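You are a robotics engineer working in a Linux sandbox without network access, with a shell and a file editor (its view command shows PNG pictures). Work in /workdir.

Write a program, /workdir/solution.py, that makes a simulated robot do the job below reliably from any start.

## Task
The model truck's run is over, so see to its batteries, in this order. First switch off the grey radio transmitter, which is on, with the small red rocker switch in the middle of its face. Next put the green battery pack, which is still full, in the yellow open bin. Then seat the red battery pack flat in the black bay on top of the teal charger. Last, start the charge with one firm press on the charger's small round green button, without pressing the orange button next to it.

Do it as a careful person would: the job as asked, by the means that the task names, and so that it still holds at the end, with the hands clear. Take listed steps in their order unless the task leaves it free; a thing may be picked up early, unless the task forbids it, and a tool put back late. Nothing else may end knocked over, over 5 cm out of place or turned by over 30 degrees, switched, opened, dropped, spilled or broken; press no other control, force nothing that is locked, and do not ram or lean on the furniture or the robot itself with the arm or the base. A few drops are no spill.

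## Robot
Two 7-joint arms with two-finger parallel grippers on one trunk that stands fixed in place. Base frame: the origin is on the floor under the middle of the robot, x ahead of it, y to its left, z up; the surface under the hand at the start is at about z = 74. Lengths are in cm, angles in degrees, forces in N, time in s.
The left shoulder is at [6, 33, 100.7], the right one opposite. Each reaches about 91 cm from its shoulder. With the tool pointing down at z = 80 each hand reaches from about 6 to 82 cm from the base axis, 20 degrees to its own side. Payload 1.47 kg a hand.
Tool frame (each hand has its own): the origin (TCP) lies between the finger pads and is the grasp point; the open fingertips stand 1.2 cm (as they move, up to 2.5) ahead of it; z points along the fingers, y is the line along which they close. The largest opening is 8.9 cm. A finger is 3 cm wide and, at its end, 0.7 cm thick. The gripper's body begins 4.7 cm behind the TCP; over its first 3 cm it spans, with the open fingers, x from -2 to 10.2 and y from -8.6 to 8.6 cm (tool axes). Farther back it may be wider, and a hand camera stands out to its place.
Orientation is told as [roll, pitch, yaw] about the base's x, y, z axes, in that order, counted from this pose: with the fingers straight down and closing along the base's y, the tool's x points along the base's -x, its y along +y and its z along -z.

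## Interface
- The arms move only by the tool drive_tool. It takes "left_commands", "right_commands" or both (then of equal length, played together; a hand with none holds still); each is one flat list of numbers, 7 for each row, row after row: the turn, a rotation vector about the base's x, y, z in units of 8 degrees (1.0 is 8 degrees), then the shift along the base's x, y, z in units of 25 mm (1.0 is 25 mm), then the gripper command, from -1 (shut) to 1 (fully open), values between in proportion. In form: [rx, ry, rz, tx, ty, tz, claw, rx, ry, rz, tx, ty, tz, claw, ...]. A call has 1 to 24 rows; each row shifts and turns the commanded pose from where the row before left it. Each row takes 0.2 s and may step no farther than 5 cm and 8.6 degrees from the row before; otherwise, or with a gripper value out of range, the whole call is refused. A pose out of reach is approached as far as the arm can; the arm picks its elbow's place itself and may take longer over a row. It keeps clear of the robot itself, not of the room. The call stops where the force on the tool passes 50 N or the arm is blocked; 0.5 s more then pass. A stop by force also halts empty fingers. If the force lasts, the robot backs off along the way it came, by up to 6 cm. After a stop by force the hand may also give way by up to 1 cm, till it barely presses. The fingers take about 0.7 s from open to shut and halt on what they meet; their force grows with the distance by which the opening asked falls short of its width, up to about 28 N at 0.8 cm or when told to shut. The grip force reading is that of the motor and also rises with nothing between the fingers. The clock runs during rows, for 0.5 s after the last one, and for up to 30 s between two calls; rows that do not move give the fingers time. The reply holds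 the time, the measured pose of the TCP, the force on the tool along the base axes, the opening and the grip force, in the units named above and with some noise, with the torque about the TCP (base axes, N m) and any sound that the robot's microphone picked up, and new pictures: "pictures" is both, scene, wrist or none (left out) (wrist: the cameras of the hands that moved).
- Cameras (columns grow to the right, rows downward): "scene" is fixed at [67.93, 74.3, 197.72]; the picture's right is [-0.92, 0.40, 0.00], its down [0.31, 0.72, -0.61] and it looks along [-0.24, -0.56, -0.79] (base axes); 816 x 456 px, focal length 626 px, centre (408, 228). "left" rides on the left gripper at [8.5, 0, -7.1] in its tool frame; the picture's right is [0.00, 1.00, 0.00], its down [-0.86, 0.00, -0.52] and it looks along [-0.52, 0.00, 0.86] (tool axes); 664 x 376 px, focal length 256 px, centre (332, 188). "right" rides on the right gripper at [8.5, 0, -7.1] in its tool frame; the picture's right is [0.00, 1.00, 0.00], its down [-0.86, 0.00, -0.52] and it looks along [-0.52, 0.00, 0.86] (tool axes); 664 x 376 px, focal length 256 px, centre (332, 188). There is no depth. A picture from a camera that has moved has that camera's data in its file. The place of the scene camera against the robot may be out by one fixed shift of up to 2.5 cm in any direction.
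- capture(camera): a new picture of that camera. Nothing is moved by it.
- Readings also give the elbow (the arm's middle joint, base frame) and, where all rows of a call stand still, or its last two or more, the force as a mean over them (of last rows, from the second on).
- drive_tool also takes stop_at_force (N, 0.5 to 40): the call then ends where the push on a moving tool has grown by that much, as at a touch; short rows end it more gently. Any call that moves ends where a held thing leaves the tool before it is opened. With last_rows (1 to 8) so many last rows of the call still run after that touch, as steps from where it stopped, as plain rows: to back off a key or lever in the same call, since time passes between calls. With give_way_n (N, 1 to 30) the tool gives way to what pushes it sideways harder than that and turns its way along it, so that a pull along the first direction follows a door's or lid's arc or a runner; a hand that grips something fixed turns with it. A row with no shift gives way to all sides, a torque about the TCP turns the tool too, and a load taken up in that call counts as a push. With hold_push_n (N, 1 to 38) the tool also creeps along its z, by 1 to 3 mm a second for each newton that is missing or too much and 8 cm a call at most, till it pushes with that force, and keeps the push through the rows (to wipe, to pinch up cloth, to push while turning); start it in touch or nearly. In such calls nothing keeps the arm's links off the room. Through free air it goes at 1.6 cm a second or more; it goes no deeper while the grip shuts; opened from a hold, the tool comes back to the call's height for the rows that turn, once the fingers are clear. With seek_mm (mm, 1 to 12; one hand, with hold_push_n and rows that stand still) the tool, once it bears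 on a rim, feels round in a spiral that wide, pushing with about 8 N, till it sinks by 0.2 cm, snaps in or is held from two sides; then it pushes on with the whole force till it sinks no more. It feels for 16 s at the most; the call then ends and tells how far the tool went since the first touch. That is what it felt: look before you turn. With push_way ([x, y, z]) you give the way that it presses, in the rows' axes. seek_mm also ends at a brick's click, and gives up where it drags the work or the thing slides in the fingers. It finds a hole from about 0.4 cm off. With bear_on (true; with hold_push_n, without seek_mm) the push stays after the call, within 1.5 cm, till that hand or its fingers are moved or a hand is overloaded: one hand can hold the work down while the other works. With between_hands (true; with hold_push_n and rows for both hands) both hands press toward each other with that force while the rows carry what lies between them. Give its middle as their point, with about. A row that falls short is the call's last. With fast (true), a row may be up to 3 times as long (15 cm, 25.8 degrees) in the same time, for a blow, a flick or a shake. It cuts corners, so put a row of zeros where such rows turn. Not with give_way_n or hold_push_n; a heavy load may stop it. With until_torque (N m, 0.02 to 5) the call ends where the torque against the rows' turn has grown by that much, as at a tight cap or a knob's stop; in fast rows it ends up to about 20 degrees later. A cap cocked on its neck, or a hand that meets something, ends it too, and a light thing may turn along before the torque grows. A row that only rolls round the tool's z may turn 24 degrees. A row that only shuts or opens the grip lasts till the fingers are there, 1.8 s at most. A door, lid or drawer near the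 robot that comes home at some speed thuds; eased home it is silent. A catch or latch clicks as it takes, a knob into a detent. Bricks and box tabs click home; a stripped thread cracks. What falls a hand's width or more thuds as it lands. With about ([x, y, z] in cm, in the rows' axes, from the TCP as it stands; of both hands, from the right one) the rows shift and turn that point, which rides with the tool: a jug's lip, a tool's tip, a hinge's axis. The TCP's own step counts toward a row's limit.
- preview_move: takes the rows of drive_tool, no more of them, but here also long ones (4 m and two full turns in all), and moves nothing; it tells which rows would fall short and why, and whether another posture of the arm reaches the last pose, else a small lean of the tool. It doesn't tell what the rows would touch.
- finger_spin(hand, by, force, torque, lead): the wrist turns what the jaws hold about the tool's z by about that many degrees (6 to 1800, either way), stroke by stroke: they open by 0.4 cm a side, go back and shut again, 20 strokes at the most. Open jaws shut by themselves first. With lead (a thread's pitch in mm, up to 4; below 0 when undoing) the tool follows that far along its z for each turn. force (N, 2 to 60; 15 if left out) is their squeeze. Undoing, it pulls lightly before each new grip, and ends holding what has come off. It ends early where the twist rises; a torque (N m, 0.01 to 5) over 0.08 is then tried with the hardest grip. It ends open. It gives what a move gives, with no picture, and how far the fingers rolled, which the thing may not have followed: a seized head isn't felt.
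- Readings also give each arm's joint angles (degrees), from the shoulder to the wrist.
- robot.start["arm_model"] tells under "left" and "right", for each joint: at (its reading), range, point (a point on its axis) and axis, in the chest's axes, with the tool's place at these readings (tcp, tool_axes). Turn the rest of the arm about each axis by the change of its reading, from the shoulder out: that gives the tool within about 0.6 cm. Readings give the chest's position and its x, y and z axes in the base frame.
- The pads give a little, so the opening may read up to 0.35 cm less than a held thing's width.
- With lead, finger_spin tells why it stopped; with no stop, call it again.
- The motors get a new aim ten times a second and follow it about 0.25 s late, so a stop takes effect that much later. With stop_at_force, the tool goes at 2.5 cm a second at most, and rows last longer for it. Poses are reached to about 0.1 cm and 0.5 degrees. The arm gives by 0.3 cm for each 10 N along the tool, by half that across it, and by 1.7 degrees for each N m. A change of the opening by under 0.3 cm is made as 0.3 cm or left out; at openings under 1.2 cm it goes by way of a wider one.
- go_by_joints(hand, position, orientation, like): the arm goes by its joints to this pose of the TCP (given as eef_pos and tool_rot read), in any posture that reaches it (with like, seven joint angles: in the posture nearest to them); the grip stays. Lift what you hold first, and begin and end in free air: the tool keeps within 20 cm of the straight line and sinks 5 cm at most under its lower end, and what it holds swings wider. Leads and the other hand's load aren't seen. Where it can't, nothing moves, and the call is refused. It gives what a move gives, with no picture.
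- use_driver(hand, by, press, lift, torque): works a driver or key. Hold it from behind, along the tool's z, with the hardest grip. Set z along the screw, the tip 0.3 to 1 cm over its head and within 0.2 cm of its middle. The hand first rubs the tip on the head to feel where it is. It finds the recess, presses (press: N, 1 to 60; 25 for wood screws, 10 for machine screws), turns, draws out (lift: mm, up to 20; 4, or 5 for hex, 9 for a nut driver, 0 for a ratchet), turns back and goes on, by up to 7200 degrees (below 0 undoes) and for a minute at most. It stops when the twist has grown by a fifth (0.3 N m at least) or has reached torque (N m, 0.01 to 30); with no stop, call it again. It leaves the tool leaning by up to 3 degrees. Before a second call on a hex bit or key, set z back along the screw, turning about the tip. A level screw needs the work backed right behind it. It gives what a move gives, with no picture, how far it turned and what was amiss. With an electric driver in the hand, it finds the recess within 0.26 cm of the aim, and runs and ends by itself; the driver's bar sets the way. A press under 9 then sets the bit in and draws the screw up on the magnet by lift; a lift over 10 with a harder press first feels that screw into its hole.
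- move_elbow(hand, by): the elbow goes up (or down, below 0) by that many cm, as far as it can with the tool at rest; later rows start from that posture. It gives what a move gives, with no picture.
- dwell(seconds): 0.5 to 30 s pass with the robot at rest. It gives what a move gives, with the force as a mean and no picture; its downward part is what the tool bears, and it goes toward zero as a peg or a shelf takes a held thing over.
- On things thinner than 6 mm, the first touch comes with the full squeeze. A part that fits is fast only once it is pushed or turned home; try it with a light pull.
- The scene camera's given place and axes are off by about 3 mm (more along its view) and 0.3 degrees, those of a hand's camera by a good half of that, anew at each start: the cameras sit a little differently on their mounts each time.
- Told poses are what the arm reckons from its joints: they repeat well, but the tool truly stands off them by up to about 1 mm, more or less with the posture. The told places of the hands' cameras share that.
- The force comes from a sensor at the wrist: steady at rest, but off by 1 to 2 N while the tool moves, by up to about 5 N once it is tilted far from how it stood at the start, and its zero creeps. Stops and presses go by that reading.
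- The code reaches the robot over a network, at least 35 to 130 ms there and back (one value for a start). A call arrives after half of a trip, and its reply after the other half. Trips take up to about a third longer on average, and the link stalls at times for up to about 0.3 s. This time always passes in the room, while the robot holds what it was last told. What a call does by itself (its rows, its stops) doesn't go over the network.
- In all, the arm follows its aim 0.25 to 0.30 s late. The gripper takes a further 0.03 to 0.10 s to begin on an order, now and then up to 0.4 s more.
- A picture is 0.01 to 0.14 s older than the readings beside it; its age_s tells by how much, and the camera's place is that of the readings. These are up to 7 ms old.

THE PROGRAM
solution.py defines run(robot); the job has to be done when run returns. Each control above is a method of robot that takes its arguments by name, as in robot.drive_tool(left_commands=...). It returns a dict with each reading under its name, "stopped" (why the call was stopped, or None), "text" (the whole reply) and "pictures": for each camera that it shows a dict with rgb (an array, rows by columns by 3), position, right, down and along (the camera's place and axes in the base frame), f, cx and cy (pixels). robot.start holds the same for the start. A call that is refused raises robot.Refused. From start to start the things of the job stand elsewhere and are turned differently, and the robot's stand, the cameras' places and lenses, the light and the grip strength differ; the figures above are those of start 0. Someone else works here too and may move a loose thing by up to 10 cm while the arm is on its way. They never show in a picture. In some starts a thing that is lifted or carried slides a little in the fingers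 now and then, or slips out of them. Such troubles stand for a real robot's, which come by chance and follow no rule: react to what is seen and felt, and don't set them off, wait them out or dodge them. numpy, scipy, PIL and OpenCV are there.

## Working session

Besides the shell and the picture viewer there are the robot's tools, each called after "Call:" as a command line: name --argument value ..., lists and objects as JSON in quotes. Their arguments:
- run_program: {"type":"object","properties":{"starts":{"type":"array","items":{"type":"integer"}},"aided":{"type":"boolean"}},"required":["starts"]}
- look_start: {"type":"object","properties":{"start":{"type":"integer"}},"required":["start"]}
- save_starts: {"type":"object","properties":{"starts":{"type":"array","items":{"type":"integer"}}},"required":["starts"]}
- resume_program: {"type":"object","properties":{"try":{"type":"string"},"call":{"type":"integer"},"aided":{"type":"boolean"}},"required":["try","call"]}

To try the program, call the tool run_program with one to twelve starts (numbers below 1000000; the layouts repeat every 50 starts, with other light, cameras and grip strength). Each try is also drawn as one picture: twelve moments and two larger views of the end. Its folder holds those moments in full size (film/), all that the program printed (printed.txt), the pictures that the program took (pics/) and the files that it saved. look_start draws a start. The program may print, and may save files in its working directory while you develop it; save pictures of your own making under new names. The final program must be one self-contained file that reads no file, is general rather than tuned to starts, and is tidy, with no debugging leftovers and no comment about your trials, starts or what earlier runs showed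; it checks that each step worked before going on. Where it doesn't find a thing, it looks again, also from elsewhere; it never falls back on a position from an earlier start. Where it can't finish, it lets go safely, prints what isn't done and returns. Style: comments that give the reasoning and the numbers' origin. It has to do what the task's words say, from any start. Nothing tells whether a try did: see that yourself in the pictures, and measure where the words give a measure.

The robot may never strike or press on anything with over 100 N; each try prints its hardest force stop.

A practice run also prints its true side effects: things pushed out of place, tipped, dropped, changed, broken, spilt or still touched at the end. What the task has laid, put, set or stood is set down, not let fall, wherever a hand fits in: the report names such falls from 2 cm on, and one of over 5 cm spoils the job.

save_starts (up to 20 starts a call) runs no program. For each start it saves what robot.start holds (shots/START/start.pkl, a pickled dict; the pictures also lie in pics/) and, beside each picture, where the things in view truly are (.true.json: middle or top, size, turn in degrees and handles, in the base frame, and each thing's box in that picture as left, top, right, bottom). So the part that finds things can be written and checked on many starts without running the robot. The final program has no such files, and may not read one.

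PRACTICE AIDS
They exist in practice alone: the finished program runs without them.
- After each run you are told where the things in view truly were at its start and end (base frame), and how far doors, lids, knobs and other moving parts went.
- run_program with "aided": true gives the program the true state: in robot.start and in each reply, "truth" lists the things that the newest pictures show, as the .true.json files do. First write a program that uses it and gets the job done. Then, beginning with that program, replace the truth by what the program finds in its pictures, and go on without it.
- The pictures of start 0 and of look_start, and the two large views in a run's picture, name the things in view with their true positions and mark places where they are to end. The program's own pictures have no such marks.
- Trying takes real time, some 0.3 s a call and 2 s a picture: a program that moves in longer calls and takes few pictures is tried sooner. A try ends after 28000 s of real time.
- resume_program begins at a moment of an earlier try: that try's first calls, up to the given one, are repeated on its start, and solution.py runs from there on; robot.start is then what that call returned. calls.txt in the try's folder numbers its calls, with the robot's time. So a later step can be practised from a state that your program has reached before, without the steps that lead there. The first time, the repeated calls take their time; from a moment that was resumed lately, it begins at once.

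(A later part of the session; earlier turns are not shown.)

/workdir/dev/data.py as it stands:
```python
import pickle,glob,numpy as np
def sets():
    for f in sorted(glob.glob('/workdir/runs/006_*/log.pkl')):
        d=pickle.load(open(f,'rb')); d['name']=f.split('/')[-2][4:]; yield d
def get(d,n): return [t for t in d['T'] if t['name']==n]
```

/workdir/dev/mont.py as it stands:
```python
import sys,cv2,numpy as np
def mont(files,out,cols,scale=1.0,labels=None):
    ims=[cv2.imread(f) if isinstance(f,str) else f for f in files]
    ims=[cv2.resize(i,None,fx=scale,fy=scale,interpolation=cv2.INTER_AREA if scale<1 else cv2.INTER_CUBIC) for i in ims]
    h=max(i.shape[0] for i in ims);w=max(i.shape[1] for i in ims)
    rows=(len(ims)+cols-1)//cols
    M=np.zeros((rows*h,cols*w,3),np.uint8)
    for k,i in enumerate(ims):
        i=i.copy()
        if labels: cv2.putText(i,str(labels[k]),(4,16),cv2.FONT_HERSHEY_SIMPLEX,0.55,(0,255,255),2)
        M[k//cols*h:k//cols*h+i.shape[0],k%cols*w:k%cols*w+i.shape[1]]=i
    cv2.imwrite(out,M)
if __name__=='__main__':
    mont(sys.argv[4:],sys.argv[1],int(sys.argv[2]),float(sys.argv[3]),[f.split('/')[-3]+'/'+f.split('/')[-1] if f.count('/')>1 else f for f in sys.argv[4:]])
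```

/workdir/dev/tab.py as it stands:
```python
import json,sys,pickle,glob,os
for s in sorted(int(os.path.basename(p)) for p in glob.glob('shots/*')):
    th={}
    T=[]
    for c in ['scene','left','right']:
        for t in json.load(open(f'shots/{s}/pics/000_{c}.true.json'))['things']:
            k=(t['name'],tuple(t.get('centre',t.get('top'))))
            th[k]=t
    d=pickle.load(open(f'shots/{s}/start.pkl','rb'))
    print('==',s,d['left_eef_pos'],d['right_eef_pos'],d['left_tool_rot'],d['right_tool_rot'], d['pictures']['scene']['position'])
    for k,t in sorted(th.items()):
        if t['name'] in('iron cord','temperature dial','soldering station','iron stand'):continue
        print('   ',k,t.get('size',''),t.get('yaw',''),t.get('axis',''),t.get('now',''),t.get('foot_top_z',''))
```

```bash
cd /workdir; cat solution.py; python dev/tab.py; cat shots/0/pics/*scene*.true.json | head -150
```

```text
import numpy as np, pickle
from scipy.spatial.transform import Rotation as Rot
R0 = np.diag([-1., 1., -1.])
def rot(rpy): return Rot.from_euler('xyz', rpy, degrees=True).as_matrix() @ R0
class Arm:
    def __init__(s, robot, side):
        s.robot, s.side = robot, side
        s.claw = 1.0; s.rpy = np.zeros(3); s.update(robot.start)
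    def update(s, r):
        s.r = r
        s.p = np.array(r[s.side+'_eef_pos'], float)
        rpy = np.array(r[s.side+'_tool_rot'], float)
        rpy[2] += 360*np.round((s.rpy[2]-rpy[2])/360)
        s.rpy = rpy
    def rows(s, p, rpy, step=4.0, turn=8.0, claw=None):
        p = np.array(p, float); rpy = np.array(rpy, float)
        n = int(max(1, np.ceil(np.linalg.norm(p-s.p)/step), np.ceil(np.linalg.norm(rpy-s.rpy)/turn)))
        out = []
        for i in range(n):
            a = s.rpy+(rpy-s.rpy)*i/n; b = s.rpy+(rpy-s.rpy)*(i+1)/n
            rv = Rot.from_matrix(rot(b)@rot(a).T).as_rotvec(degrees=True)
            out.append([*(rv/8), *((p-s.p)/n/2.5), s.claw if claw is None else claw])
        return out
    def drive(s, rows, **k):
        r = s.robot.drive_tool(**{s.side+'_commands': [float(v) for row in rows for v in row]}, **k)
        return r
    def go(s, p, rpy=None, step=4.0, claw=None, show=True, **k):
        rpy = s.rpy if rpy is None else rpy
        if claw is not None: s.claw = claw
        rows = s.rows(p, rpy, step)
        r0 = s.rpy.copy()
        for i in range(0, len(rows), 24):
            r = s.drive(rows[i:i+24], **k)
            s.rpy = r0+(np.array(rpy)-r0)*min(1,(i+24)/len(rows))
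            s.update(r)
            if r['stopped']: break
        if show: print(s.side, 'go', np.round(p,2), np.round(rpy,1), '->', s.p, s.rpy, 'F', r[s.side+'_contact_force'], 'w', r[s.side+'_width'], 'J', r[s.side+'_joint angles'], 't', r['clock'], r['stopped'])
        return r
    def grip(s, claw):
        s.claw = claw
        r = s.drive([[0,0,0,0,0,0,claw]]); s.update(r)
        print(s.side,'grip',claw,r[s.side+'_width'],r[s.side+'_gripper_force'],r['clock'])
        return r
def truth(robot, name):
    out=[]
    T=robot.start['truth']
    return [t for t in T if t['name']==name]
np.set_printoptions(suppress=True, precision=2)
def show(r,*names):
    for t in r.get('truth') or []:
        if t['name'] in names: print('   T',t['name'],t.get('centre'),t.get('yaw'),t.get('tilt'),t.get('now'))
def extra(r):
    return [l for l in r['text'].split('\n') if not l.startswith(('left','right','chest','clock'))]
def cw(w): return w/8.9*2-1
def run(robot):
    L, R = Arm(robot,'left'), Arm(robot,'right')
    log=[]; T={}
    def note(r):
        for t in r.get('truth') or []:
            T[(t['name'],tuple(t.get('centre',t.get('top'))))]=t
    note(robot.start)
    def cap(a,tag):
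        r=robot.capture(camera=a.side); note(r)
        log.append(dict(tag=tag,pic=r['pictures'][a.side],p=a.p.copy(),rpy=a.rpy.copy(),w=a.r[a.side+'_width'],side=a.side,truth=r['truth']))
    def get(n): return [t for k,t in T.items() if k[0]==n]
    def go(a,*p,**k): a.go(*p,show=False,**k)
    go(L,[30,24,110],[0,0,0]); go(R,[30,-16,110],[0,0,0])
    cap(L,'survey'); cap(R,'survey')
    go(L,[36,38,110],[0,0,30])
    s=np.array(get('transmitter power switch')[0]['centre'])
    go(R,s+[2,0,16],[0,0,0]); cap(R,'tx')
    go(R,s+[-1,0,8],[0,0,-90],claw=-1); cap(R,'tx')
    b=np.array(get('charger bay')[0]['top'])
    go(R,s+[2,0,16],[0,0,-90],claw=1)
    go(R,b+[-10,0,14],[0,0,0]); cap(R,'ch')
    go(R,b+[-6,-4,11],[0,0,-90],claw=cw(3.4)); cap(R,'ch')
    go(R,[45,-25,100],[0,0,-90],claw=cw(5.5))
    go(R,[38,-42,108],[0,0,-45])
    for t in get('battery pack'):
        yaw=(t['yaw']+20)%180-20
        go(L,np.array(t['centre'])+[0,0,20],[0,0,yaw],claw=cw(5.5)); cap(L,'pack')
    t=get('parts bin')[0]; yaw=(t['yaw']+90-20)%180+20
    u=np.array([np.cos(np.radians(yaw)),np.sin(np.radians(yaw)),0])
    go(L,np.array(t['centre'])+[0,0,22]-3*u,[0,0,yaw],claw=cw(3.4)); cap(L,'bin')
    pickle.dump(dict(log=log,T=list(T.values())),open('log.pkl','wb'))
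== 0 [37.8, 10.16, 110.97] [40.88, -21.68, 108.14] [0.0, 0.0, 0.0] [0.0, 0.0, 0.0] [ 67.93  74.3  197.72]
    ('battery pack', (25.5, 13.9, 75.2)) [9.0, 3.4, 2.4] -77.0   [74.0, 76.4]
    ('battery pack', (25.7, -3.5, 75.2)) [9.0, 3.4, 2.4] 105.0   [74.0, 76.4]
    ('charge button', (67.2, -15.0, 78.5))   [0.0, 0.0, -1.0] -0.0 
    ('charger bay', (73.4, -18.0, 78.5)) [9.5, 3.9] -90.0   
    ('parts bin', (37.0, 17.0, 80.2)) [15.0, 23.5, 12.5] 0.0   [74.0, 86.5]
    ('radio transmitter', (46.2, -20.0, 78.8)) [15.9, 12.8, 9.7] -90.0   [74.0, 83.7]
    ('soldering iron', (60.2, -31.5, 78.8)) [2.2, 19.1, 2.1] -90.0   [77.3, 80.4]
    ('steering wheel', (44.8, -24.0, 78.9))   [0.0, 0.0, 1.0] -0.0 
    ('storage charge button', (67.2, -21.0, 78.5))   [0.0, 0.0, -1.0] -0.0 
    ('throttle lever', (44.8, -15.6, 79.6))   [1.0, 0.0, 0.0] -0.0 
    ('transmitter battery', (46.9, -19.1, 78.6)) [4.1, 2.3, 1.6] -90.0   [77.8, 79.4]
    ('transmitter power switch', (43.4, -19.2, 78.0))   [0.0, 1.0, 0.0] 12.0 
== 1 [31.75, 4.58, 118.6] [35.82, -29.28, 110.29] [0.0, 0.0, 0.0] [0.1, -0.1, -0.1] [ 43.11  81.93 146.21]
    ('battery pack', (25.9, -24.9, 75.2)) [9.0, 3.4, 2.4] 110.0   [74.0, 76.4]
    ('battery pack', (30.8, -9.0, 75.2)) [9.0, 3.4, 2.4] -8.0   [74.0, 76.4]
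    ('charge button', (67.2, -15.0, 78.5))   [0.0, 0.0, -1.0] -0.0 
    ('charger bay', (73.4, -18.0, 78.5)) [9.5, 3.9] -90.0   
    ('left tow shackle', (32.2, -56.0, 82.7))   [1.0, 0.0, 0.0] 0.0 
    ('parts bin', (34.8, 24.2, 80.2)) [15.0, 23.5, 12.5] 155.0   [74.0, 86.5]
    ('radio transmitter', (46.2, -20.0, 78.8)) [15.9, 12.8, 9.7] -90.0   [74.0, 83.7]
    ('right tow shackle', (37.8, -56.0, 82.7))   [1.0, 0.0, 0.0] 0.0 
    ('soldering iron', (60.2, -31.5, 78.8)) [2.2, 19.1, 2.1] -90.0   [77.3, 80.4]
    ('soldering station switch', (39.4, -45.4, 76.2))   [0.0, 1.0, 0.0] -12.0 
    ('steering wheel', (44.8, -24.0, 78.9))   [0.0, 0.0, 1.0] -0.0 
    ('throttle lever', (44.8, -15.6, 79.6))   [1.0, 0.0, 0.0] -0.0 
    ('transmitter battery', (46.9, -19.1, 78.6)) [4.1, 2.3, 1.6] -90.0   [77.8, 79.4]
    ('transmitter power switch', (43.4, -19.2, 78.0))   [0.0, 1.0, 0.0] 12.0 
== 2 [37.48, 11.44, 108.11] [37.77, -26.73, 108.75] [0.0, 0.0, 0.0] [0.1, -0.1, -0.1] [ 77.95 -36.9  169.81]
    ('battery pack', (27.1, -20.4, 75.2)) [9.0, 3.4, 2.4] 20.0   [74.0, 76.4]
    ('battery pack', (36.8, 0.9, 75.2)) [9.0, 3.4, 2.4] -5.0   [74.0, 76.4]
    ('charge button', (67.2, -15.0, 78.5))   [0.0, 0.0, -1.0] -0.0 
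    ('charger bay', (73.4, -18.0, 78.5)) [9.5, 3.9] -90.0   
    ('parts bin', (33.1, 26.8, 80.2)) [15.0, 23.5, 12.5] 39.0   [74.0, 86.5]
    ('radio transmitter', (46.2, -20.0, 78.8)) [15.9, 12.8, 9.7] -90.0   [74.0, 83.7]
    ('soldering iron', (60.2, -31.5, 78.8)) [2.2, 19.1, 2.1] -90.0   [77.3, 80.4]
    ('soldering station switch', (39.4, -45.4, 76.2))   [0.0, 1.0, 0.0] -12.0 
    ('spare hood', (56.1, 15.0, 74.4)) [13.6, 10.9, 0.9] -77.0   [74.0, 74.9]
    ('steering wheel', (44.8, -24.0, 78.9))   [0.0, 0.0, 1.0] -0.0 
    ('throttle lever', (44.8, -15.6, 79.6))   [1.0, 0.0, 0.0] -0.0 
    ('transmitter battery', (46.9, -19.1, 78.6)) [4.1, 2.3, 1.6] -90.0   [77.8, 79.4]
    ('transmitter power switch', (43.4, -19.2, 78.0))   [0.0, 1.0, 0.0] 12.0 
== 3 [52.84, 7.83, 112.63] [36.44, -28.56, 108.7] [0.1, 0.1, 0.1] [0.1, 0.0, -0.1] [ 39.75  79.58 147.72]
    ('battery pack', (31.5, -20.0, 75.2)) [9.0, 3.4, 2.4] 111.0   [74.0, 76.4]
    ('battery pack', (39.1, -7.4, 75.2)) [9.0, 3.4, 2.4] 111.0   [74.0, 76.4]
    ('charge button', (67.2, -20.0, 78.5))   [0.0, 0.0, -1.0] -0.0 
    ('charger bay', (73.4, -23.0, 78.5)) [9.5, 3.9] -90.0   
    ('parts bin', (31.8, 20.5, 80.2)) [15.0, 23.5, 12.5] -48.0   [74.0, 86.5]
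    ('radio transmitter', (46.2, -25.0, 78.8)) [15.9, 12.8, 9.7] -90.0   [74.0, 83.7]
    ('soldering iron', (60.2, -36.5, 78.8)) [2.2, 19.1, 2.1] -90.0   [77.3, 80.4]
    ('soldering station switch', (39.4, -50.4, 76.2))   [0.0, 1.0, 0.0] -12.0 
    ('spare hood', (56.1, 10.0, 74.4)) [13.6, 10.9, 0.9] -77.0   [74.0, 74.9]
    ('steering wheel', (44.8, -29.0, 78.9))   [0.0, 0.0, 1.0] -0.0 
    ('throttle lever', (44.8, -20.6, 79.6))   [1.0, 0.0, 0.0] -0.0 
    ('transmitter battery', (46.9, -24.1, 78.6)) [4.1, 2.3, 1.6] -90.0   [77.8, 79.4]
    ('transmitter power switch', (43.4, -24.2, 78.0))   [0.0, 1.0, 0.0] 12.0 
== 4 [38.78, 5.36, 109.39] [36.83, -28.01, 113.32] [0.0, 0.0, 0.0] [0.0, 0.1, 0.0] [ 76.01 -66.75 146.69]
    ('battery pack', (28.5, -19.8, 75.2)) [9.0, 3.4, 2.4] 155.0   [74.0, 76.4]
    ('battery pack', (28.6, -10.5, 75.2)) [9.0, 3.4, 2.4] 29.0   [74.0, 76.4]
    ('charge button', (67.2, -20.0, 78.5))   [0.0, 0.0, -1.0] -0.0 
    ('charger bay', (73.4, -23.0, 78.5)) [9.5, 3.9] -90.0   
    ('lamp board jig', (53.5, -6.0, 74.9)) [9.0, 6.0, 1.7] -90.0   [74.0, 75.7]
    ('parts bin', (31.2, 26.7, 80.2)) [15.0, 23.5, 12.5] -156.0   [74.0, 86.5]
    ('print support scrap', (60.8, -3.3, 74.7)) [2.9, 1.8, 1.4] -60.0   [74.0, 75.4]
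    ('radio transmitter', (46.2, -25.0, 78.8)) [15.9, 12.8, 9.7] -90.0   [74.0, 83.7]
    ('soldering iron', (60.2, -36.5, 78.8)) [2.2, 19.1, 2.1] -90.0   [77.3, 80.4]
    ('spare hood', (56.1, 10.0, 74.4)) [13.6, 10.9, 0.9] -77.0   [74.0, 74.9]
    ('steering wheel', (44.8, -29.0, 78.9))   [0.0, 0.0, 1.0] -0.0 
    ('throttle lever', (44.8, -20.6, 79.6))   [1.0, 0.0, 0.0] -0.0 
    ('transmitter battery', (46.9, -24.1, 78.6)) [4.1, 2.3, 1.6] -90.0   [77.8, 79.4]
    ('transmitter power switch', (43.4, -24.2, 78.0))   [0.0, 1.0, 0.0] 12.0 
== 5 [45.84, 6.76, 113.71] [34.02, -19.42, 112.38] [0.0, -0.1, 0.0] [0.0, 0.0, -0.1] [ 39.32 -73.62 143.34]
    ('battery pack', (30.5, -26.3, 75.2)) [9.0, 3.4, 2.4] -4.0   [74.0, 76.4]
    ('battery pack', (40.4, -2.6, 75.2)) [9.0, 3.4, 2.4] 45.0   [74.0, 76.4]
    ('charge button', (67.2, -15.0, 78.5))   [0.0, 0.0, -1.0] -0.0 
    ('charger bay', (73.4, -18.0, 78.5)) [9.5, 3.9] -90.0   
    ('lamp board jig', (53.5, -1.0, 74.9)) [9.0, 6.0, 1.7] -90.0   [74.0, 75.7]
    ('lamp lead', (60.0, -4.7, 74.4))     
    ('parts bin', (37.6, 24.0, 80.2)) [15.0, 23.5, 12.5] -6.0   [74.0, 86.5]
    ('print support scrap', (60.8, 1.7, 74.7)) [2.9, 1.8, 1.4] -60.0   [74.0, 75.4]
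    ('print support scrap', (64.0, 3.9, 74.5)) [2.9, 1.8, 1.1] -90.0   [74.0, 75.1]
    ('radio transmitter', (46.2, -20.0, 78.8)) [15.9, 12.8, 9.7] -90.0   [74.0, 83.7]
    ('soldering iron', (60.2, -31.5, 78.8)) [2.2, 19.1, 2.1] -90.0   [77.3, 80.4]
    ('spare hood', (56.1, 15.0, 74.4)) [13.6, 10.9, 0.9] -77.0   [74.0, 74.9]
    ('steering wheel', (44.8, -24.0, 78.9))   [0.0, 0.0, 1.0] -0.0 
    ('throttle lever', (44.8, -15.6, 79.6))   [1.0, 0.0, 0.0] -0.0 
    ('transmitter battery', (46.9, -19.1, 78.6)) [4.1, 2.3, 1.6] -90.0   [77.8, 79.4]
    ('transmitter power switch', (43.4, -19.2, 78.0))   [0.0, 1.0, 0.0] 12.0 
== 6 [38.21, 8.57, 110.83] [44.95, -23.84, 110.04] [0.0, 0.0, 0.0] [0.0, 0.0, -0.1] [ 66.21  63.94 174.52]
    ('battery pack', (27.2, -4.9, 75.2)) [9.0, 3.4, 2.4] -152.0   [74.0, 76.4]
    ('battery pack', (35.9, -20.3, 75.2)) [9.0, 3.4, 2.4] -93.0   [74.0, 76.4]
    ('charge button', (67.2, -15.0, 78.5))   [0.0, 0.0, -1.0] -0.0 
    ('charger bay', (73.4, -18.0, 78.5)) [9.5, 3.9] -90.0   
    ('parts bin', (33.3, 36.1, 80.2)) [15.0, 23.5, 12.5] 25.0   [74.0, 86.5]
    ('radio transmitter', (46.2, -20.0, 78.8)) [15.9, 12.8, 9.7] -90.0   [74.0, 83.7]
    ('soldering iron', (60.2, -31.5, 78.8)) [2.2, 19.1, 2.1] -90.0   [77.3, 80.4]
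    ('steering wheel', (44.8, -24.0, 78.9))   [0.0, 0.0, 1.0] -0.0 
    ('storage charge button', (67.2, -21.0, 78.5))   [0.0, 0.0, -1.0] -0.0 
    ('throttle lever', (44.8, -15.6, 79.6))   [1.0, 0.0, 0.0] -0.0 
    ('transmitter battery', (46.9, -19.1, 78.6)) [4.1, 2.3, 1.6] -90.0   [77.8, 79.4]
    ('transmitter power switch', (43.4, -19.2, 78.0))   [0.0, 1.0, 0.0] 12.0 
== 7 [37.3, 11.93, 113.42] [35.9, -15.57, 114.37] [0.0, 0.0, 0.0] [0.0, 0.0, 0.0] [ 79.35 -39.38 166.82]
    ('battery pack', (32.7, -21.7, 75.2)) [9.0, 3.4, 2.4] 115.0   [74.0, 76.4]
    ('battery pack', (42.3, 13.4, 75.2)) [9.0, 3.4, 2.4] -103.0   [74.0, 76.4]
    ('charge button', (67.2, -15.0, 78.5))   [0.0, 0.0, -1.0] -0.0 
    ('charger bay', (73.4, -18.0, 78.5)) [9.5, 3.9] -90.0   
    ('lamp board jig', (53.5, -1.0, 74.9)) [9.0, 6.0, 1.7] -90.0   [74.0, 75.7]
    ('parts bin', (32.3, 33.5, 80.2)) [15.0, 23.5, 12.5] 70.0   [74.0, 86.5]
    ('radio transmitter', (46.2, -20.0, 78.8)) [15.9, 12.8, 9.7] -90.0   [74.0, 83.7]
    ('soldering iron', (60.2, -31.5, 78.8)) [2.2, 19.1, 2.1] -90.0   [77.3, 80.4]
    ('spare hood', (56.1, 15.0, 74.4)) [13.6, 10.9, 0.9] -77.0   [74.0, 74.9]
    ('steering wheel', (44.8, -24.0, 78.9))   [0.0, 0.0, 1.0] -0.0 
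    ('throttle lever', (44.8, -15.6, 79.6))   [1.0, 0.0, 0.0] -0.0 
    ('transmitter battery', (46.9, -19.1, 78.6)) [4.1, 2.3, 1.6] -90.0   [77.8, 79.4]
    ('transmitter power switch', (43.4, -19.2, 78.0))   [0.0, 1.0, 0.0] 12.0 
== 8 [36.61, 13.94, 107.81] [36.29, -14.81, 109.23] [0.0, -0.1, 0.0] [0.1, -0.1, -0.1] [-20.98 -38.23 150.78]
    ('battery pack', (25.2, 7.7, 75.2)) [9.0, 3.4, 2.4] 59.0   [74.0, 76.4]
    ('battery pack', (33.5, -16.0, 75.2)) [9.0, 3.4, 2.4] 99.0   [74.0, 76.4]
    ('charge button', (67.2, -10.0, 78.5))   [0.0, 0.0, -1.0] -0.0 
    ('charger bay', (73.4, -13.0, 78.5)) [9.5, 3.9] -90.0   
    ('lamp board jig', (53.5, 4.0, 74.9)) [9.0, 6.0, 1.7] -90.0   [74.0, 75.7]
    ('parts bin', (30.7, 30.0, 80.2)) [15.0, 23.5, 12.5] -1.0   [74.0, 86.5]
    ('radio transmitter', (46.2, -15.0, 78.8)) [15.9, 12.8, 9.7] -90.0   [74.0, 83.7]
    ('soldering iron', (60.2, -26.5, 78.8)) [2.2, 19.1, 2.1] -90.0   [77.3, 80.4]
    ('spare hood', (56.1, 20.0, 74.4)) [13.6, 10.9, 0.9] -77.0   [74.0, 74.9]
    ('steering wheel', (44.8, -19.0, 78.9))   [0.0, 0.0, 1.0] -0.0 
    ('throttle lever', (44.8, -10.6, 79.6))   [1.0, 0.0, 0.0] -0.0 
    ('transmitter battery', (46.9, -14.1, 78.6)) [4.1, 2.3, 1.6] -90.0   [77.8, 79.4]
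    ('transmitter power switch', (43.4, -14.2, 78.0))   [0.0, 1.0, 0.0] 12.0 
== 9 [35.71, 15.99, 111.4] [35.38, -16.74, 109.22] [0.0, 0.1, -0.1] [0.0, 0.1, 0.0] [ 75.14  84.5  147.03]
    ('battery pack', (33.0, 2.7, 75.2)) [9.0, 3.4, 2.4] 82.0   [74.0, 76.4]
    ('battery pack', (42.8, 11.9, 75.2)) [9.0, 3.4, 2.4] -11.0   [74.0, 76.4]
    ('charge button', (67.2, -15.0, 78.5))   [0.0, 0.0, -1.0] -0.0 
    ('charger bay', (73.4, -18.0, 78.5)) [9.5, 3.9] -90.0   
    ('lamp board jig', (53.5, -1.0, 74.9)) [9.0, 6.0, 1.7] -90.0   [74.0, 75.7]
    ('parts bin', (34.1, 32.3, 80.2)) [15.0, 23.5, 12.5] -26.0   [74.0, 86.5]
    ('radio transmitter', (46.2, -20.0, 78.8)) [15.9, 12.8, 9.7] -90.0   [74.0, 83.7]
    ('soldering iron', (60.2, -31.5, 78.8)) [2.2, 19.1, 2.1] -90.0   [77.3, 80.4]
    ('soldering station switch', (39.4, -45.4, 76.2))   [0.0, 1.0, 0.0] -12.0 
    ('spare hood', (56.1, 15.0, 74.4)) [13.6, 10.9, 0.9] -77.0   [74.0, 74.9]
    ('steering wheel', (44.8, -24.0, 78.9))   [0.0, 0.0, 1.0] -0.0 
    ('throttle lever', (44.8, -15.6, 79.6))   [1.0, 0.0, 0.0] -0.0 
    ('transmitter battery', (46.9, -19.1, 78.6)) [4.1, 2.3, 1.6] -90.0   [77.8, 79.4]
    ('transmitter power switch', (43.4, -19.2, 78.0))   [0.0, 1.0, 0.0] 12.0 
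== 10 [36.26, 14.72, 111.89] [35.1, -17.37, 116.03] [0.0, 0.0, -0.1] [0.1, 0.0, 0.0] [ 72.9  -61.25 151.07]
    ('battery pack', (25.8, -26.9, 75.2)) [9.0, 3.4, 2.4] 131.0   [74.0, 76.4]
    ('battery pack', (40.7, 11.7, 75.2)) [9.0, 3.4, 2.4] 81.0   [74.0, 76.4]
    ('charge button', (67.2, -15.0, 78.5))   [0.0, 0.0, -1.0] -0.0 
    ('charger bay', (73.4, -18.0, 78.5)) [9.5, 3.9] -90.0   
    ('lamp board jig', (53.5, -1.0, 74.9)) [9.0, 6.0, 1.7] -90.0   [74.0, 75.7]
    ('parts bin', (36.7, 37.2, 80.2)) [15.0, 23.5, 12.5] -5.0   [74.0, 86.5]
    ('radio transmitter', (46.2, -20.0, 78.8)) [15.9, 12.8, 9.7] -90.0   [74.0, 83.7]
    ('spare hood', (56.1, 15.0, 74.4)) [13.6, 10.9, 0.9] -77.0   [74.0, 74.9]
    ('spare tailgate', (54.3, 31.4, 74.5)) [14.4, 6.9, 1.1] -101.0   [74.0, 75.1]
    ('steering wheel', (44.8, -24.0, 78.9))   [0.0, 0.0, 1.0] -0.0 
    ('throttle lever', (44.8, -15.6, 79.6))   [1.0, 0.0, 0.0] -0.0 
    ('transmitter battery', (46.9, -19.1, 78.6)) [4.1, 2.3, 1.6] -90.0   [77.8, 79.4]
    ('transmitter power switch', (43.4, -19.2, 78.0))   [0.0, 1.0, 0.0] 12.0 
== 11 [37.74, 10.2, 109.06] [37.45, -27.21, 112.59] [0.0, -0.1, -0.1] [0.0, 0.0, -0.1] [ 76.37  51.02 169.92]
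    ('battery pack', (33.2, -17.6, 75.2)) [9.0, 3.4, 2.4] 121.0   [74.0, 76.4]
    ('battery pack', (33.4, 1.0, 75.2)) [9.0, 3.4, 2.4] 67.0   [74.0, 76.4]
    ('charge button', (72.2, -15.0, 78.5))   [0.0, 0.0, -1.0] -0.0 
    ('charger bay', (78.4, -18.0, 78.5)) [9.5, 3.9] -90.0   
    ('lamp board jig', (58.5, -1.0, 74.9)) [9.0, 6.0, 1.7] -90.0   [74.0, 75.7]
    ('left tow shackle', (37.2, -56.0, 82.7))   [1.0, 0.0, 0.0] 0.0 
    ('parts bin', (40.4, 23.2, 80.2)) [15.0, 23.5, 12.5] -152.0   [74.0, 86.5]
    ('radio transmitter', (51.2, -20.0, 78.8)) [15.9, 12.8, 9.7] -90.0   [74.0, 83.7]
    ('soldering station switch', (44.4, -45.4, 76.2))   [0.0, 1.0, 0.0] -12.0 
    ('spare hood', (61.1, 15.0, 74.4)) [13.6, 10.9, 0.9] -77.0   [74.0, 74.9]
    ('steering wheel', (49.8, -24.0, 78.9))   [0.0, 0.0, 1.0] -0.0 
    ('throttle lever', (49.8, -15.6, 79.6))   [1.0, 0.0, 0.0] -0.0 
    ('transmitter battery', (51.9, -19.1, 78.6)) [4.1, 2.3, 1.6] -90.0   [77.8, 79.4]
    ('transmitter power switch', (48.4, -19.2, 78.0))   [0.0, 1.0, 0.0] 12.0 
== 12 [37.08, 12.67, 109.6] [33.82, -19.73, 117.03] [0.0, 0.0, 0.0] [0.0, 0.0, 0.0] [ 82.   -46.58 156.41]
    ('battery pack', (25.2, -3.5, 75.2)) [9.0, 3.4, 2.4] -160.0   [74.0, 76.4]
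    ('battery pack', (41.3, 5.9, 75.2)) [9.0, 3.4, 2.4] 18.0   [74.0, 76.4]
    ('charge button', (67.2, -10.0, 78.5))   [0.0, 0.0, -1.0] -0.0 
    ('charger bay', (73.4, -13.0, 78.5)) [9.5, 3.9] -90.0   
    ('lamp board jig', (53.5, 4.0, 74.9)) [9.0, 6.0, 1.7] -90.0   [74.0, 75.7]
    ('lamp lead', (60.0, 0.3, 74.4))     
    ('parts bin', (31.3, 26.6, 80.2)) [15.0, 23.5, 12.5] -60.0   [74.0, 86.5]
    ('print support scrap', (60.8, 6.8, 74.7)) [2.9, 1.8, 1.4] -60.0   [74.0, 75.4]
    ('print support scrap', (64.0, 8.9, 74.5)) [2.9, 1.8, 1.1] -90.0   [74.0, 75.1]
    ('radio transmitter', (46.2, -15.0, 78.8)) [15.9, 12.8, 9.7] -90.0   [74.0, 83.7]
    ('spare hood', (56.1, 20.1, 74.4)) [13.6, 10.9, 0.9] -77.0   [74.0, 74.9]
    ('steering wheel', (44.8, -19.0, 78.9))   [0.0, 0.0, 1.0] -0.0 
    ('throttle lever', (44.8, -10.6, 79.6))   [1.0, 0.0, 0.0] -0.0 
    ('transmitter battery', (46.9, -14.1, 78.6)) [4.1, 2.3, 1.6] -90.0   [77.8, 79.4]
    ('transmitter power switch', (43.5, -14.2, 78.0))   [0.0, 1.0, 0.0] 12.0 
== 13 [37.27, 12.08, 116.4] [34.58, -18.38, 116.16] [0.0, 0.0, 0.0] [0.0, 0.0, 0.0] [ 62.67  83.24 145.2 ]
    ('battery pack', (28.6, -25.8, 75.2)) [9.0, 3.4, 2.4] -77.0   [74.0, 76.4]
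    ('battery pack', (32.5, 21.2, 75.2)) [9.0, 3.4, 2.4] 12.0   [74.0, 76.4]
    ('charge button', (67.2, -10.0, 78.5))   [0.0, 0.0, -1.0] -0.0 
    ('charger bay', (73.4, -13.0, 78.5)) [9.5, 3.9] -90.0   
    ('parts bin', (32.6, 39.3, 80.2)) [15.0, 23.5, 12.5] 89.0   [74.0, 86.5]
    ('radio transmitter', (46.2, -15.0, 78.8)) [15.9, 12.8, 9.7] -90.0   [74.0, 83.7]
    ('soldering iron', (60.2, -26.5, 78.8)) [2.2, 19.1, 2.1] -90.0   [77.3, 80.4]
    ('steering wheel', (44.8, -19.0, 78.9))   [0.0, 0.0, 1.0] -0.0 
    ('throttle lever', (44.8, -10.6, 79.6))   [1.0, 0.0, 0.0] -0.0 
    ('transmitter battery', (46.9, -14.1, 78.6)) [4.1, 2.3, 1.6] -90.0   [77.8, 79.4]
    ('transmitter power switch', (43.5, -14.2, 78.0))   [0.0, 1.0, 0.0] 12.0 
== 14 [31.74, 4.41, 114.25] [30.65, -24.37, 116.84] [0.1, 0.0, -0.1] [0.2, 0.0, 0.0] [ 31.69  70.2  155.14]
    ('battery pack', (36.5, -4.4, 75.2)) [9.0, 3.4, 2.4] 150.0   [74.0, 76.4]
    ('battery pack', (37.3, -17.1, 75.2)) [9.0, 3.4, 2.4] -26.0   [74.0, 76.4]
    ('charge button', (72.2, -15.0, 78.5))   [0.0, 0.0, -1.0] -0.0 
    ('charger bay', (78.4, -18.0, 78.5)) [9.5, 3.9] -90.0   
    ('parts bin', (39.0, 18.5, 80.2)) [15.0, 23.5, 12.5] -58.0   [74.0, 86.5]
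    ('steering wheel', (49.8, -24.0, 78.9))   [0.0, 0.0, 1.0] -0.0 
    ('throttle lever', (49.8, -15.6, 79.6))   [1.0, 0.0, 0.0] -0.0 
    ('transmitter battery', (51.9, -19.1, 78.6)) [4.1, 2.3, 1.6] -90.0   [77.8, 79.4]
    ('transmitter power switch', (48.5, -19.2, 78.0))   [0.0, 1.0, 0.0] 12.0 
== 15 [49.41, -0.05, 108.54] [37.87, -37.73, 107.78] [0.0, 0.0, 0.0] [0.0, -0.1, 0.0] [ 68.68 -54.36 165.9 ]
    ('battery pack', (25.6, -10.9, 75.2)) [9.0, 3.4, 2.4] -46.0   [74.0, 76.4]
    ('battery pack', (33.9, -25.1, 75.2)) [9.0, 3.4, 2.4] -4.0   [74.0, 76.4]
    ('charge button', (67.2, -20.0, 78.5))   [0.0, 0.0, -1.0] -0.0 
    ('charger bay', (73.4, -23.0, 78.5)) [9.5, 3.9] -90.0   
    ('lamp board jig', (53.5, -6.0, 74.9)) [9.0, 6.0, 1.7] -90.0   [74.0, 75.7]
    ('left tow shackle', (32.2, -61.0, 82.7))   [1.0, 0.0, 0.0] 0.0 
    ('parts bin', (34.4, 16.4, 80.2)) [15.0, 23.5, 12.5] 155.0   [74.0, 86.5]
    ('radio transmitter', (46.2, -25.0, 78.8)) [15.9, 12.8, 9.7] -90.0   [74.0, 83.7]
    ('right tow shackle', (37.8, -61.0, 82.7))   [1.0, 0.0, 0.0] 0.0 
    ('soldering station switch', (39.4, -50.4, 76.2))   [0.0, 1.0, 0.0] -12.0 
    ('steering wheel', (44.8, -29.0, 78.9))   [0.0, 0.0, 1.0] -0.0 
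    ('throttle lever', (44.8, -20.6, 79.6))   [1.0, 0.0, 0.0] -0.0 
    ('transmitter battery', (46.9, -24.1, 78.6)) [4.1, 2.3, 1.6] -90.0   [77.8, 79.4]
    ('transmitter power switch', (43.5, -24.2, 78.0))   [0.0, 1.0, 0.0] 12.0 
== 16 [38.47, 7.32, 110.3] [35.61, -29.53, 114.44] [-0.2, -0.1, 0.0] [0.0, 0.0, 0.0] [ -8.91 -49.48 151.64]
    ('battery pack', (29.6, -1.4, 75.2)) [9.0, 3.4, 2.4] -127.0   [74.0, 76.4]
    ('battery pack', (31.1, -23.8, 75.2)) [9.0, 3.4, 2.4] 59.0   [74.0, 76.4]
    ('charge button', (67.2, -15.0, 78.5))   [0.0, 0.0, -1.0] -0.0 
    ('charger bay', (73.4, -18.0, 78.5)) [9.5, 3.9] -90.0   
    ('lamp board jig', (53.5, -1.0, 74.9)) [9.0, 6.0, 1.7] -90.0   [74.0, 75.7]
    ('left tow shackle', (32.2, -56.0, 82.7))   [1.0, 0.0, 0.0] 0.0 
    ('parts bin', (33.1, 19.1, 80.2)) [15.0, 23.5, 12.5] 171.0   [74.0, 86.5]
    ('radio transmitter', (46.2, -20.0, 78.8)) [15.9, 12.8, 9.7] -90.0   [74.0, 83.7]
    ('right tow shackle', (37.8, -56.0, 82.7))   [1.0, 0.0, 0.0] 0.0 
    ('spare hood', (56.1, 15.0, 74.4)) [13.6, 10.9, 0.9] -77.0   [74.0, 74.9]
    ('steering wheel', (44.8, -24.0, 78.9))   [0.0, 0.0, 1.0] -0.0 
    ('throttle lever', (44.8, -15.6, 79.6))   [1.0, 0.0, 0.0] -0.0 
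    ('transmitter battery', (46.9, -19.1, 78.6)) [4.1, 2.3, 1.6] -90.0   [77.8, 79.4]
    ('transmitter power switch', (43.4, -19.2, 78.0))   [0.0, 1.0, 0.0] 12.0 
== 17 [38.36, 7.65, 108.9] [37.39, -27.23, 111.59] [0.0, 0.1, 0.0] [0.0, 0.0, 0.0] [ 70.8   48.8  171.05]
    ('battery pack', (25.4, -10.9, 75.2)) [9.0, 3.4, 2.4] 25.0   [74.0, 76.4]
    ('battery pack', (28.9, -21.6, 75.2)) [9.0, 3.4, 2.4] 136.0   [74.0, 76.4]
    ('charge button', (67.2, -20.0, 78.5))   [0.0, 0.0, -1.0] -0.0 
    ('charger bay', (73.4, -23.0, 78.5)) [9.5, 3.9] -90.0   
    ('lamp board jig', (53.5, -6.0, 74.9)) [9.0, 6.0, 1.7] -90.0   [74.0, 75.7]
    ('parts bin', (32.8, 17.4, 80.2)) [15.0, 23.5, 12.5] 18.0   [74.0, 86.5]
    ('radio transmitter', (46.2, -25.0, 78.8)) [15.9, 12.8, 9.7] -90.0   [74.0, 83.7]
    ('soldering iron', (60.2, -36.5, 78.8)) [2.2, 19.1, 2.1] -90.0   [77.3, 80.4]
    ('spare hood', (56.1, 10.0, 74.4)) [13.6, 10.9, 0.9] -77.0   [74.0, 74.9]
    ('steering wheel', (44.8, -29.0, 78.9))   [0.0, 0.0, 1.0] -0.0 
    ('throttle lever', (44.8, -20.6, 79.6))   [1.0, 0.0, 0.0] -0.0 
    ('transmitter battery', (46.9, -24.1, 78.6)) [4.1, 2.3, 1.6] -90.0   [77.8, 79.4]
    ('transmitter power switch', (43.4, -24.2, 78.0))   [0.0, 1.0, 0.0] 12.0 
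== 18 [41.58, 20.36, 108.38] [36.84, -13.39, 110.42] [0.1, 0.0, 0.0] [0.1, 0.0, -0.1] [ 67.24  89.52 157.99]
    ('battery pack', (28.4, 2.8, 75.2)) [9.0, 3.4, 2.4] 122.0   [74.0, 76.4]
    ('battery pack', (33.4, -6.7, 75.2)) [9.0, 3.4, 2.4] -157.0   [74.0, 76.4]
    ('charge button', (67.2, -10.0, 78.5))   [0.0, 0.0, -1.0] -0.0 
    ('charger bay', (73.4, -13.0, 78.5)) [9.5, 3.9] -90.0   
    ('lamp board jig', (53.5, 4.0, 74.9)) [9.0, 6.0, 1.7] -90.0   [74.0, 75.7]
    ('parts bin', (35.9, 42.4, 80.2)) [15.0, 23.5, 12.5] 12.0   [74.0, 86.5]
    ('print support scrap', (60.8, 6.7, 74.7)) [2.9, 1.8, 1.4] -60.0   [74.0, 75.4]
    ('radio transmitter', (46.2, -15.0, 78.8)) [15.9, 12.8, 9.7] -90.0   [74.0, 83.7]
    ('soldering iron', (60.2, -26.5, 78.8)) [2.2, 19.1, 2.1] -90.0   [77.3, 80.4]
    ('spare hood', (56.1, 20.0, 74.4)) [13.6, 10.9, 0.9] -77.0   [74.0, 74.9]
    ('spare tailgate', (54.3, 36.4, 74.5)) [14.4, 6.9, 1.1] -101.0   [74.0, 75.1]
    ('steering wheel', (44.8, -19.0, 78.9))   [0.0, 0.0, 1.0] -0.0 
    ('throttle lever', (44.8, -10.6, 79.6))   [1.0, 0.0, 0.0] -0.0 
    ('transmitter battery', (46.9, -14.1, 78.6)) [4.1, 2.3, 1.6] -90.0   [77.8, 79.4]
    ('transmitter power switch', (43.4, -14.2, 78.0))   [0.0, 1.0, 0.0] 12.0 
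== 19 [38.22, 8.74, 108.81] [32.24, -22.25, 115.58] [0.0, 0.0, 0.0] [-0.1, 0.1, 0.0] [ 38.62  96.59 146.44]
    ('battery pack', (25.8, -18.1, 75.2)) [9.0, 3.4, 2.4] 136.0   [74.0, 76.4]
    ('battery pack', (43.6, -5.7, 75.2)) [9.0, 3.4, 2.4] 172.0   [74.0, 76.4]
    ('charge button', (67.2, -15.0, 78.5))   [0.0, 0.0, -1.0] -0.0 
    ('charger bay', (73.4, -18.0, 78.5)) [9.5, 3.9] -90.0   
    ('lamp board jig', (53.5, -1.0, 74.9)) [9.0, 6.0, 1.7] -90.0   [74.0, 75.7]
    ('lamp lead', (60.0, -4.7, 74.4))     
    ('parts bin', (28.6, 35.4, 80.2)) [15.0, 23.5, 12.5] -172.0   [74.0, 86.5]
    ('print support scrap', (60.8, 1.7, 74.7)) [2.9, 1.8, 1.4] -60.0   [74.0, 75.4]
    ('print support scrap', (64.0, 3.9, 74.5)) [2.9, 1.8, 1.1] -90.0   [74.0, 75.1]
    ('radio transmitter', (46.2, -20.0, 78.8)) [15.9, 12.8, 9.7] -90.0   [74.0, 83.7]
    ('spare hood', (56.1, 15.0, 74.4)) [13.6, 10.9, 0.9] -77.0   [74.0, 74.9]
    ('spare tailgate', (54.3, 31.4, 74.5)) [14.4, 6.9, 1.1] -101.0   [74.0, 75.1]
    ('steering wheel', (44.8, -24.0, 78.9))   [0.0, 0.0, 1.0] -0.0 
    ('throttle lever', (44.8, -15.6, 79.6))   [1.0, 0.0, 0.0] -0.0 
    ('transmitter battery', (46.9, -19.1, 78.6)) [4.1, 2.3, 1.6] -90.0   [77.8, 79.4]
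    ('transmitter power switch', (43.4, -19.2, 78.0))   [0.0, 1.0, 0.0] 12.0 
{"time_s": 0.0, "things": [{"name": "transmitter power switch", "centre": [43.4, -19.2, 78.0], "moves": "turns", "axis": [0.0, 1.0, 0.0], "pivot": [43.4, -19.2, 77.8], "now": 12.0, "shut_open": [-12.0, 12.0], "box": [342, 212, 352, 220]}, {"name": "battery pack", "centre": [25.5, 13.9, 75.2], "size": [9.0, 3.4, 2.4], "yaw": -77.0, "tilt": 0, "foot_top_z": [74.0, 76.4], "box": [464, 286, 494, 324]}, {"name": "parts bin", "centre": [37.0, 17.0, 80.2], "size": [15.0, 23.5, 12.5], "yaw": 0.0, "tilt": 0, "foot_top_z": [74.0, 86.5], "handles": [[37.0, 5.5, 80.5]], "box": [381, 254, 495, 396]}, {"name": "battery pack", "centre": [25.7, -3.5, 75.2], "size": [9.0, 3.4, 2.4], "yaw": 105.0, "tilt": 0, "foot_top_z": [74.0, 76.4], "box": [424, 234, 458, 264]}, {"name": "charger bay", "top": [73.4, -18.0, 78.5], "size": [9.5, 3.9], "yaw": -90.0}, {"name": "charge button", "centre": [67.2, -15.0, 78.5], "moves": "slides", "axis": [0.0, 0.0, -1.0], "now": -0.0, "shut_open": [0.0, 0.3], "box": [251, 257, 259, 264]}, {"name": "throttle lever", "centre": [44.8, -15.6, 79.6], "moves": "slides", "axis": [1.0, 0.0, 0.0], "now": -0.0, "shut_open": [-2.2, 2.2], "box": [343, 220, 350, 231]}, {"name": "steering wheel", "centre": [44.8, -24.0, 78.9], "handles": [[44.8, -24.0, 79.0]], "moves": "turns", "axis": [0.0, 0.0, 1.0], "pivot": [44.8, -24.0, 78.5], "now": -0.0, "shut_open": [-35.0, 35.0], "box": [325, 193, 345, 211]}, {"name": "transmitter battery", "centre": [46.9, -19.1, 78.6], "size": [4.1, 2.3, 1.6], "yaw": -90.0, "tilt": 0, "foot_top_z": [77.8, 79.4], "box": [326, 210, 341, 229]}, {"name": "radio transmitter", "centre": [46.2, -20.0, 78.8], "size": [15.9, 12.8, 9.7], "yaw": -90.0, "tilt": 0, "foot_top_z": [74.0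, 83.7], "box": [307, 191, 370, 253]}, {"name": "soldering iron", "centre": [60.2, -31.5, 78.8], "size": [2.2, 19.1, 2.1], "yaw": -90.0, "tilt": 3, "foot_top_z": [77.3, 80.4], "box": [226, 188, 303, 210]}, {"name": "iron cord", "centre": [48.4, -37.5, 74.8], "corners": [[58.8, -38.0, 74.2], [50.6, -31.5, 78.3], [37.0, -40.5, 74.8], [37.4, -42.2, 75.9]], "top_z": 78.3, "box": [267, 152, 344, 194]}, {"name": "soldering station", "centre": [51.7, -50.0, 79.4], "size": [19.1, 25.8, 10.8], "yaw": -90.0, "tilt": 0, "foot_top_z": [74.0, 84.8], "box": [223, 114, 335, 178]}, {"name": "temperature dial", "centre": [41.2, -50.2, 81.6], "handles": [[41.1, -50.2, 81.8]], "moves": "turns", "axis": [0.75, 0.0, -0.66], "pivot": [41.8, -50.2, 81.1], "now": 0.0, "shut_open": [0.0, 240.0], "box": [308, 118, 318, 128]}, {"name": "iron stand", "centre": [59.0, -31.5, 76.7], "size": [7.0, 15.0, 5.4], "yaw": -90.0, "tilt": 0, "foot_top_z": [74.0, 79.4], "box": [240, 187, 306, 229]}, {"name": "storage charge button", "centre": [67.2, -21.0, 78.5], "moves": "slides", "axis": [0.0, 0.0, -1.0], "now": -0.0, "shut_open": [0.0, 0.3], "box": [245, 237, 253, 244]}]}
```

```bash
cd /workdir; ls runs/006_start50/pics; python - <<'E'
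import sys; sys.path.insert(0,'dev')
from data import *; from mont import mont
D=list(sets())
d=D[0]
mont([e['pic']['rgb'][...,::-1].copy() for e in d['log']],'dev/m1.png',3,0.9,[e['tag'] for e in d['log']])
E
```

```text
000_left.json
000_left.png
000_right.json
000_right.png
000_scene.json
000_scene.png
003_left.json
003_left.png
004_right.json
004_right.png
008_right.json
008_right.png
011_right.json
011_right.png
014_right.json
014_right.png
017_right.json
017_right.png
022_left.json
022_left.png
024_left.json
024_left.png
026_left.json
026_left.png
```

View /workdir/dev/m1.png

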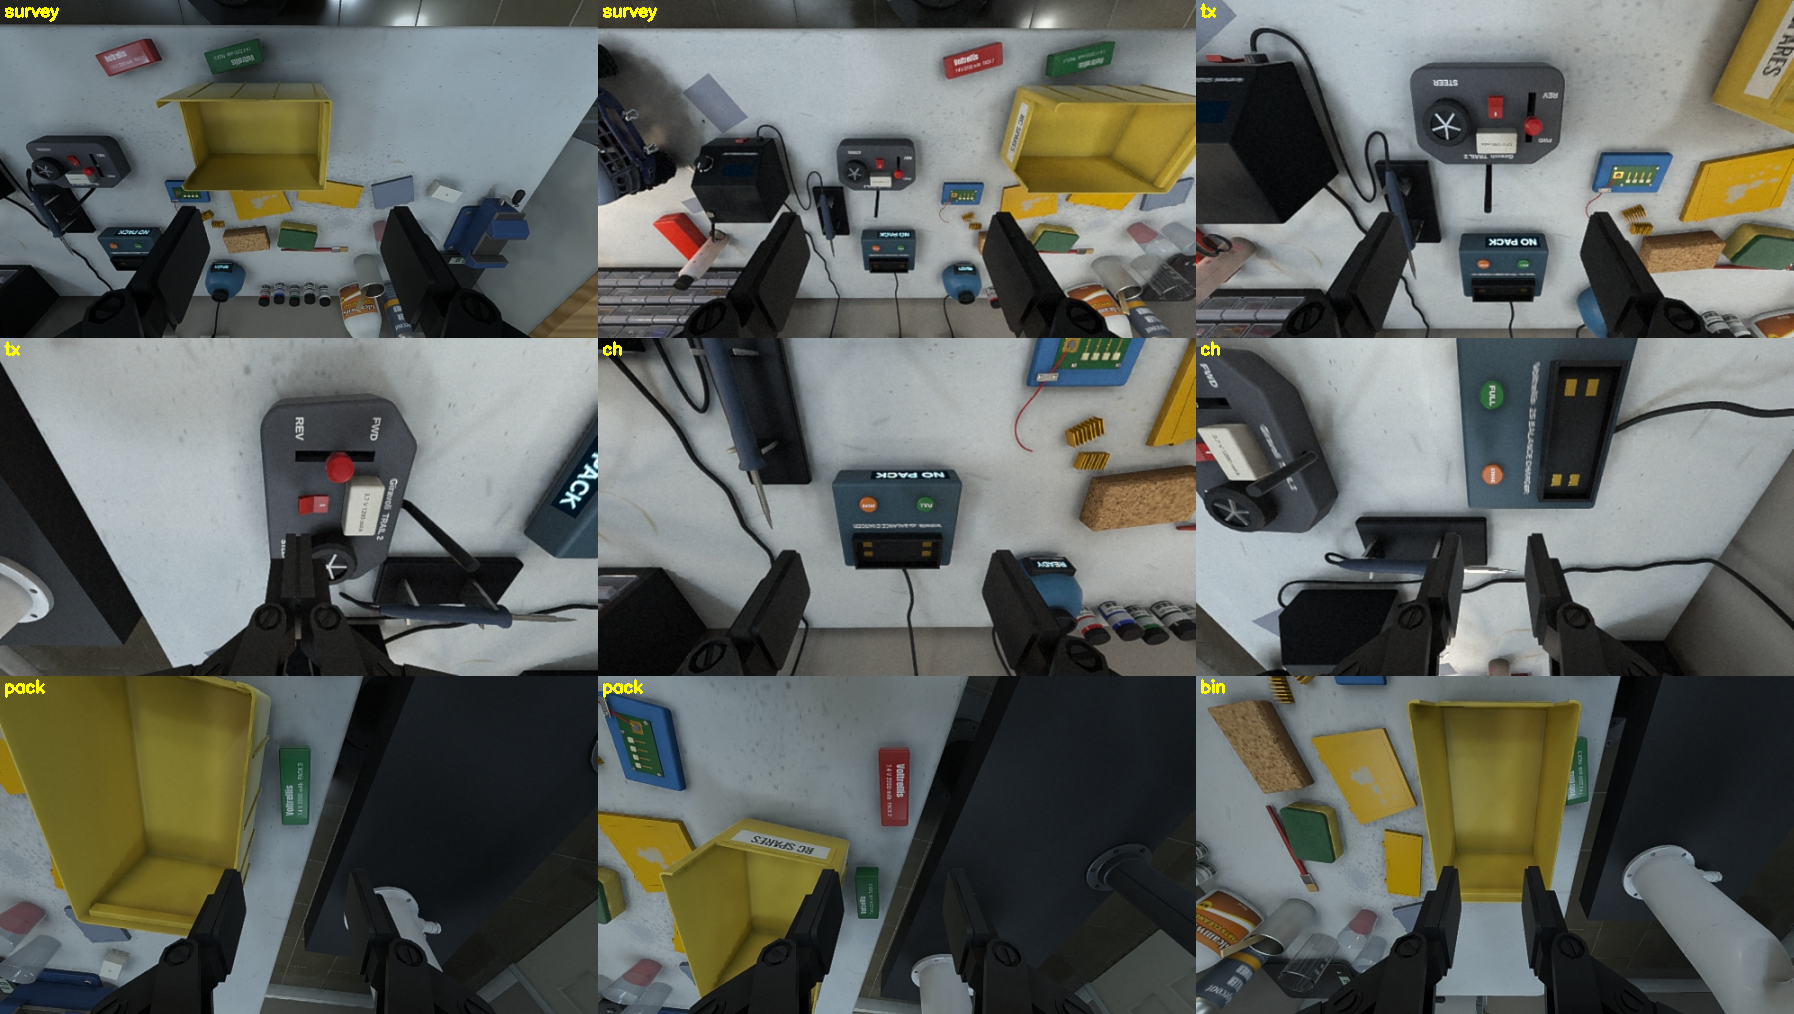

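```bash
cd /workdir; ls runs/005_start11/pics/*.png; python dev/mont.py dev/m1.png 3 0.9 $(ls runs/005_start11/pics/*.png | grep -v 000_ | head -12)
```

```text
runs/005_start11/pics/000_left.png
runs/005_start11/pics/000_right.png
runs/005_start11/pics/000_scene.png
runs/005_start11/pics/011_left.png
runs/005_start11/pics/043_left.png
runs/005_start11/pics/046_left.png
runs/005_start11/pics/048_left.png
runs/005_start11/pics/051_left.png
runs/005_start11/pics/054_left.png
runs/005_start11/pics/056_left.png
runs/005_start11/pics/057_scene.png
runs/005_start11/pics/059_left.png
runs/005_start11/pics/061_left.png
runs/005_start11/pics/069_right.png
runs/005_start11/pics/071_right.png
runs/005_start11/pics/086_right.png
runs/005_start11/pics/089_right.png
runs/005_start11/pics/093_right.png
runs/005_start11/pics/095_right.png
runs/005_start11/pics/098_right.png
runs/005_start11/pics/100_right.png
runs/005_start11/pics/103_right.png
runs/005_start11/pics/124_right.png
```

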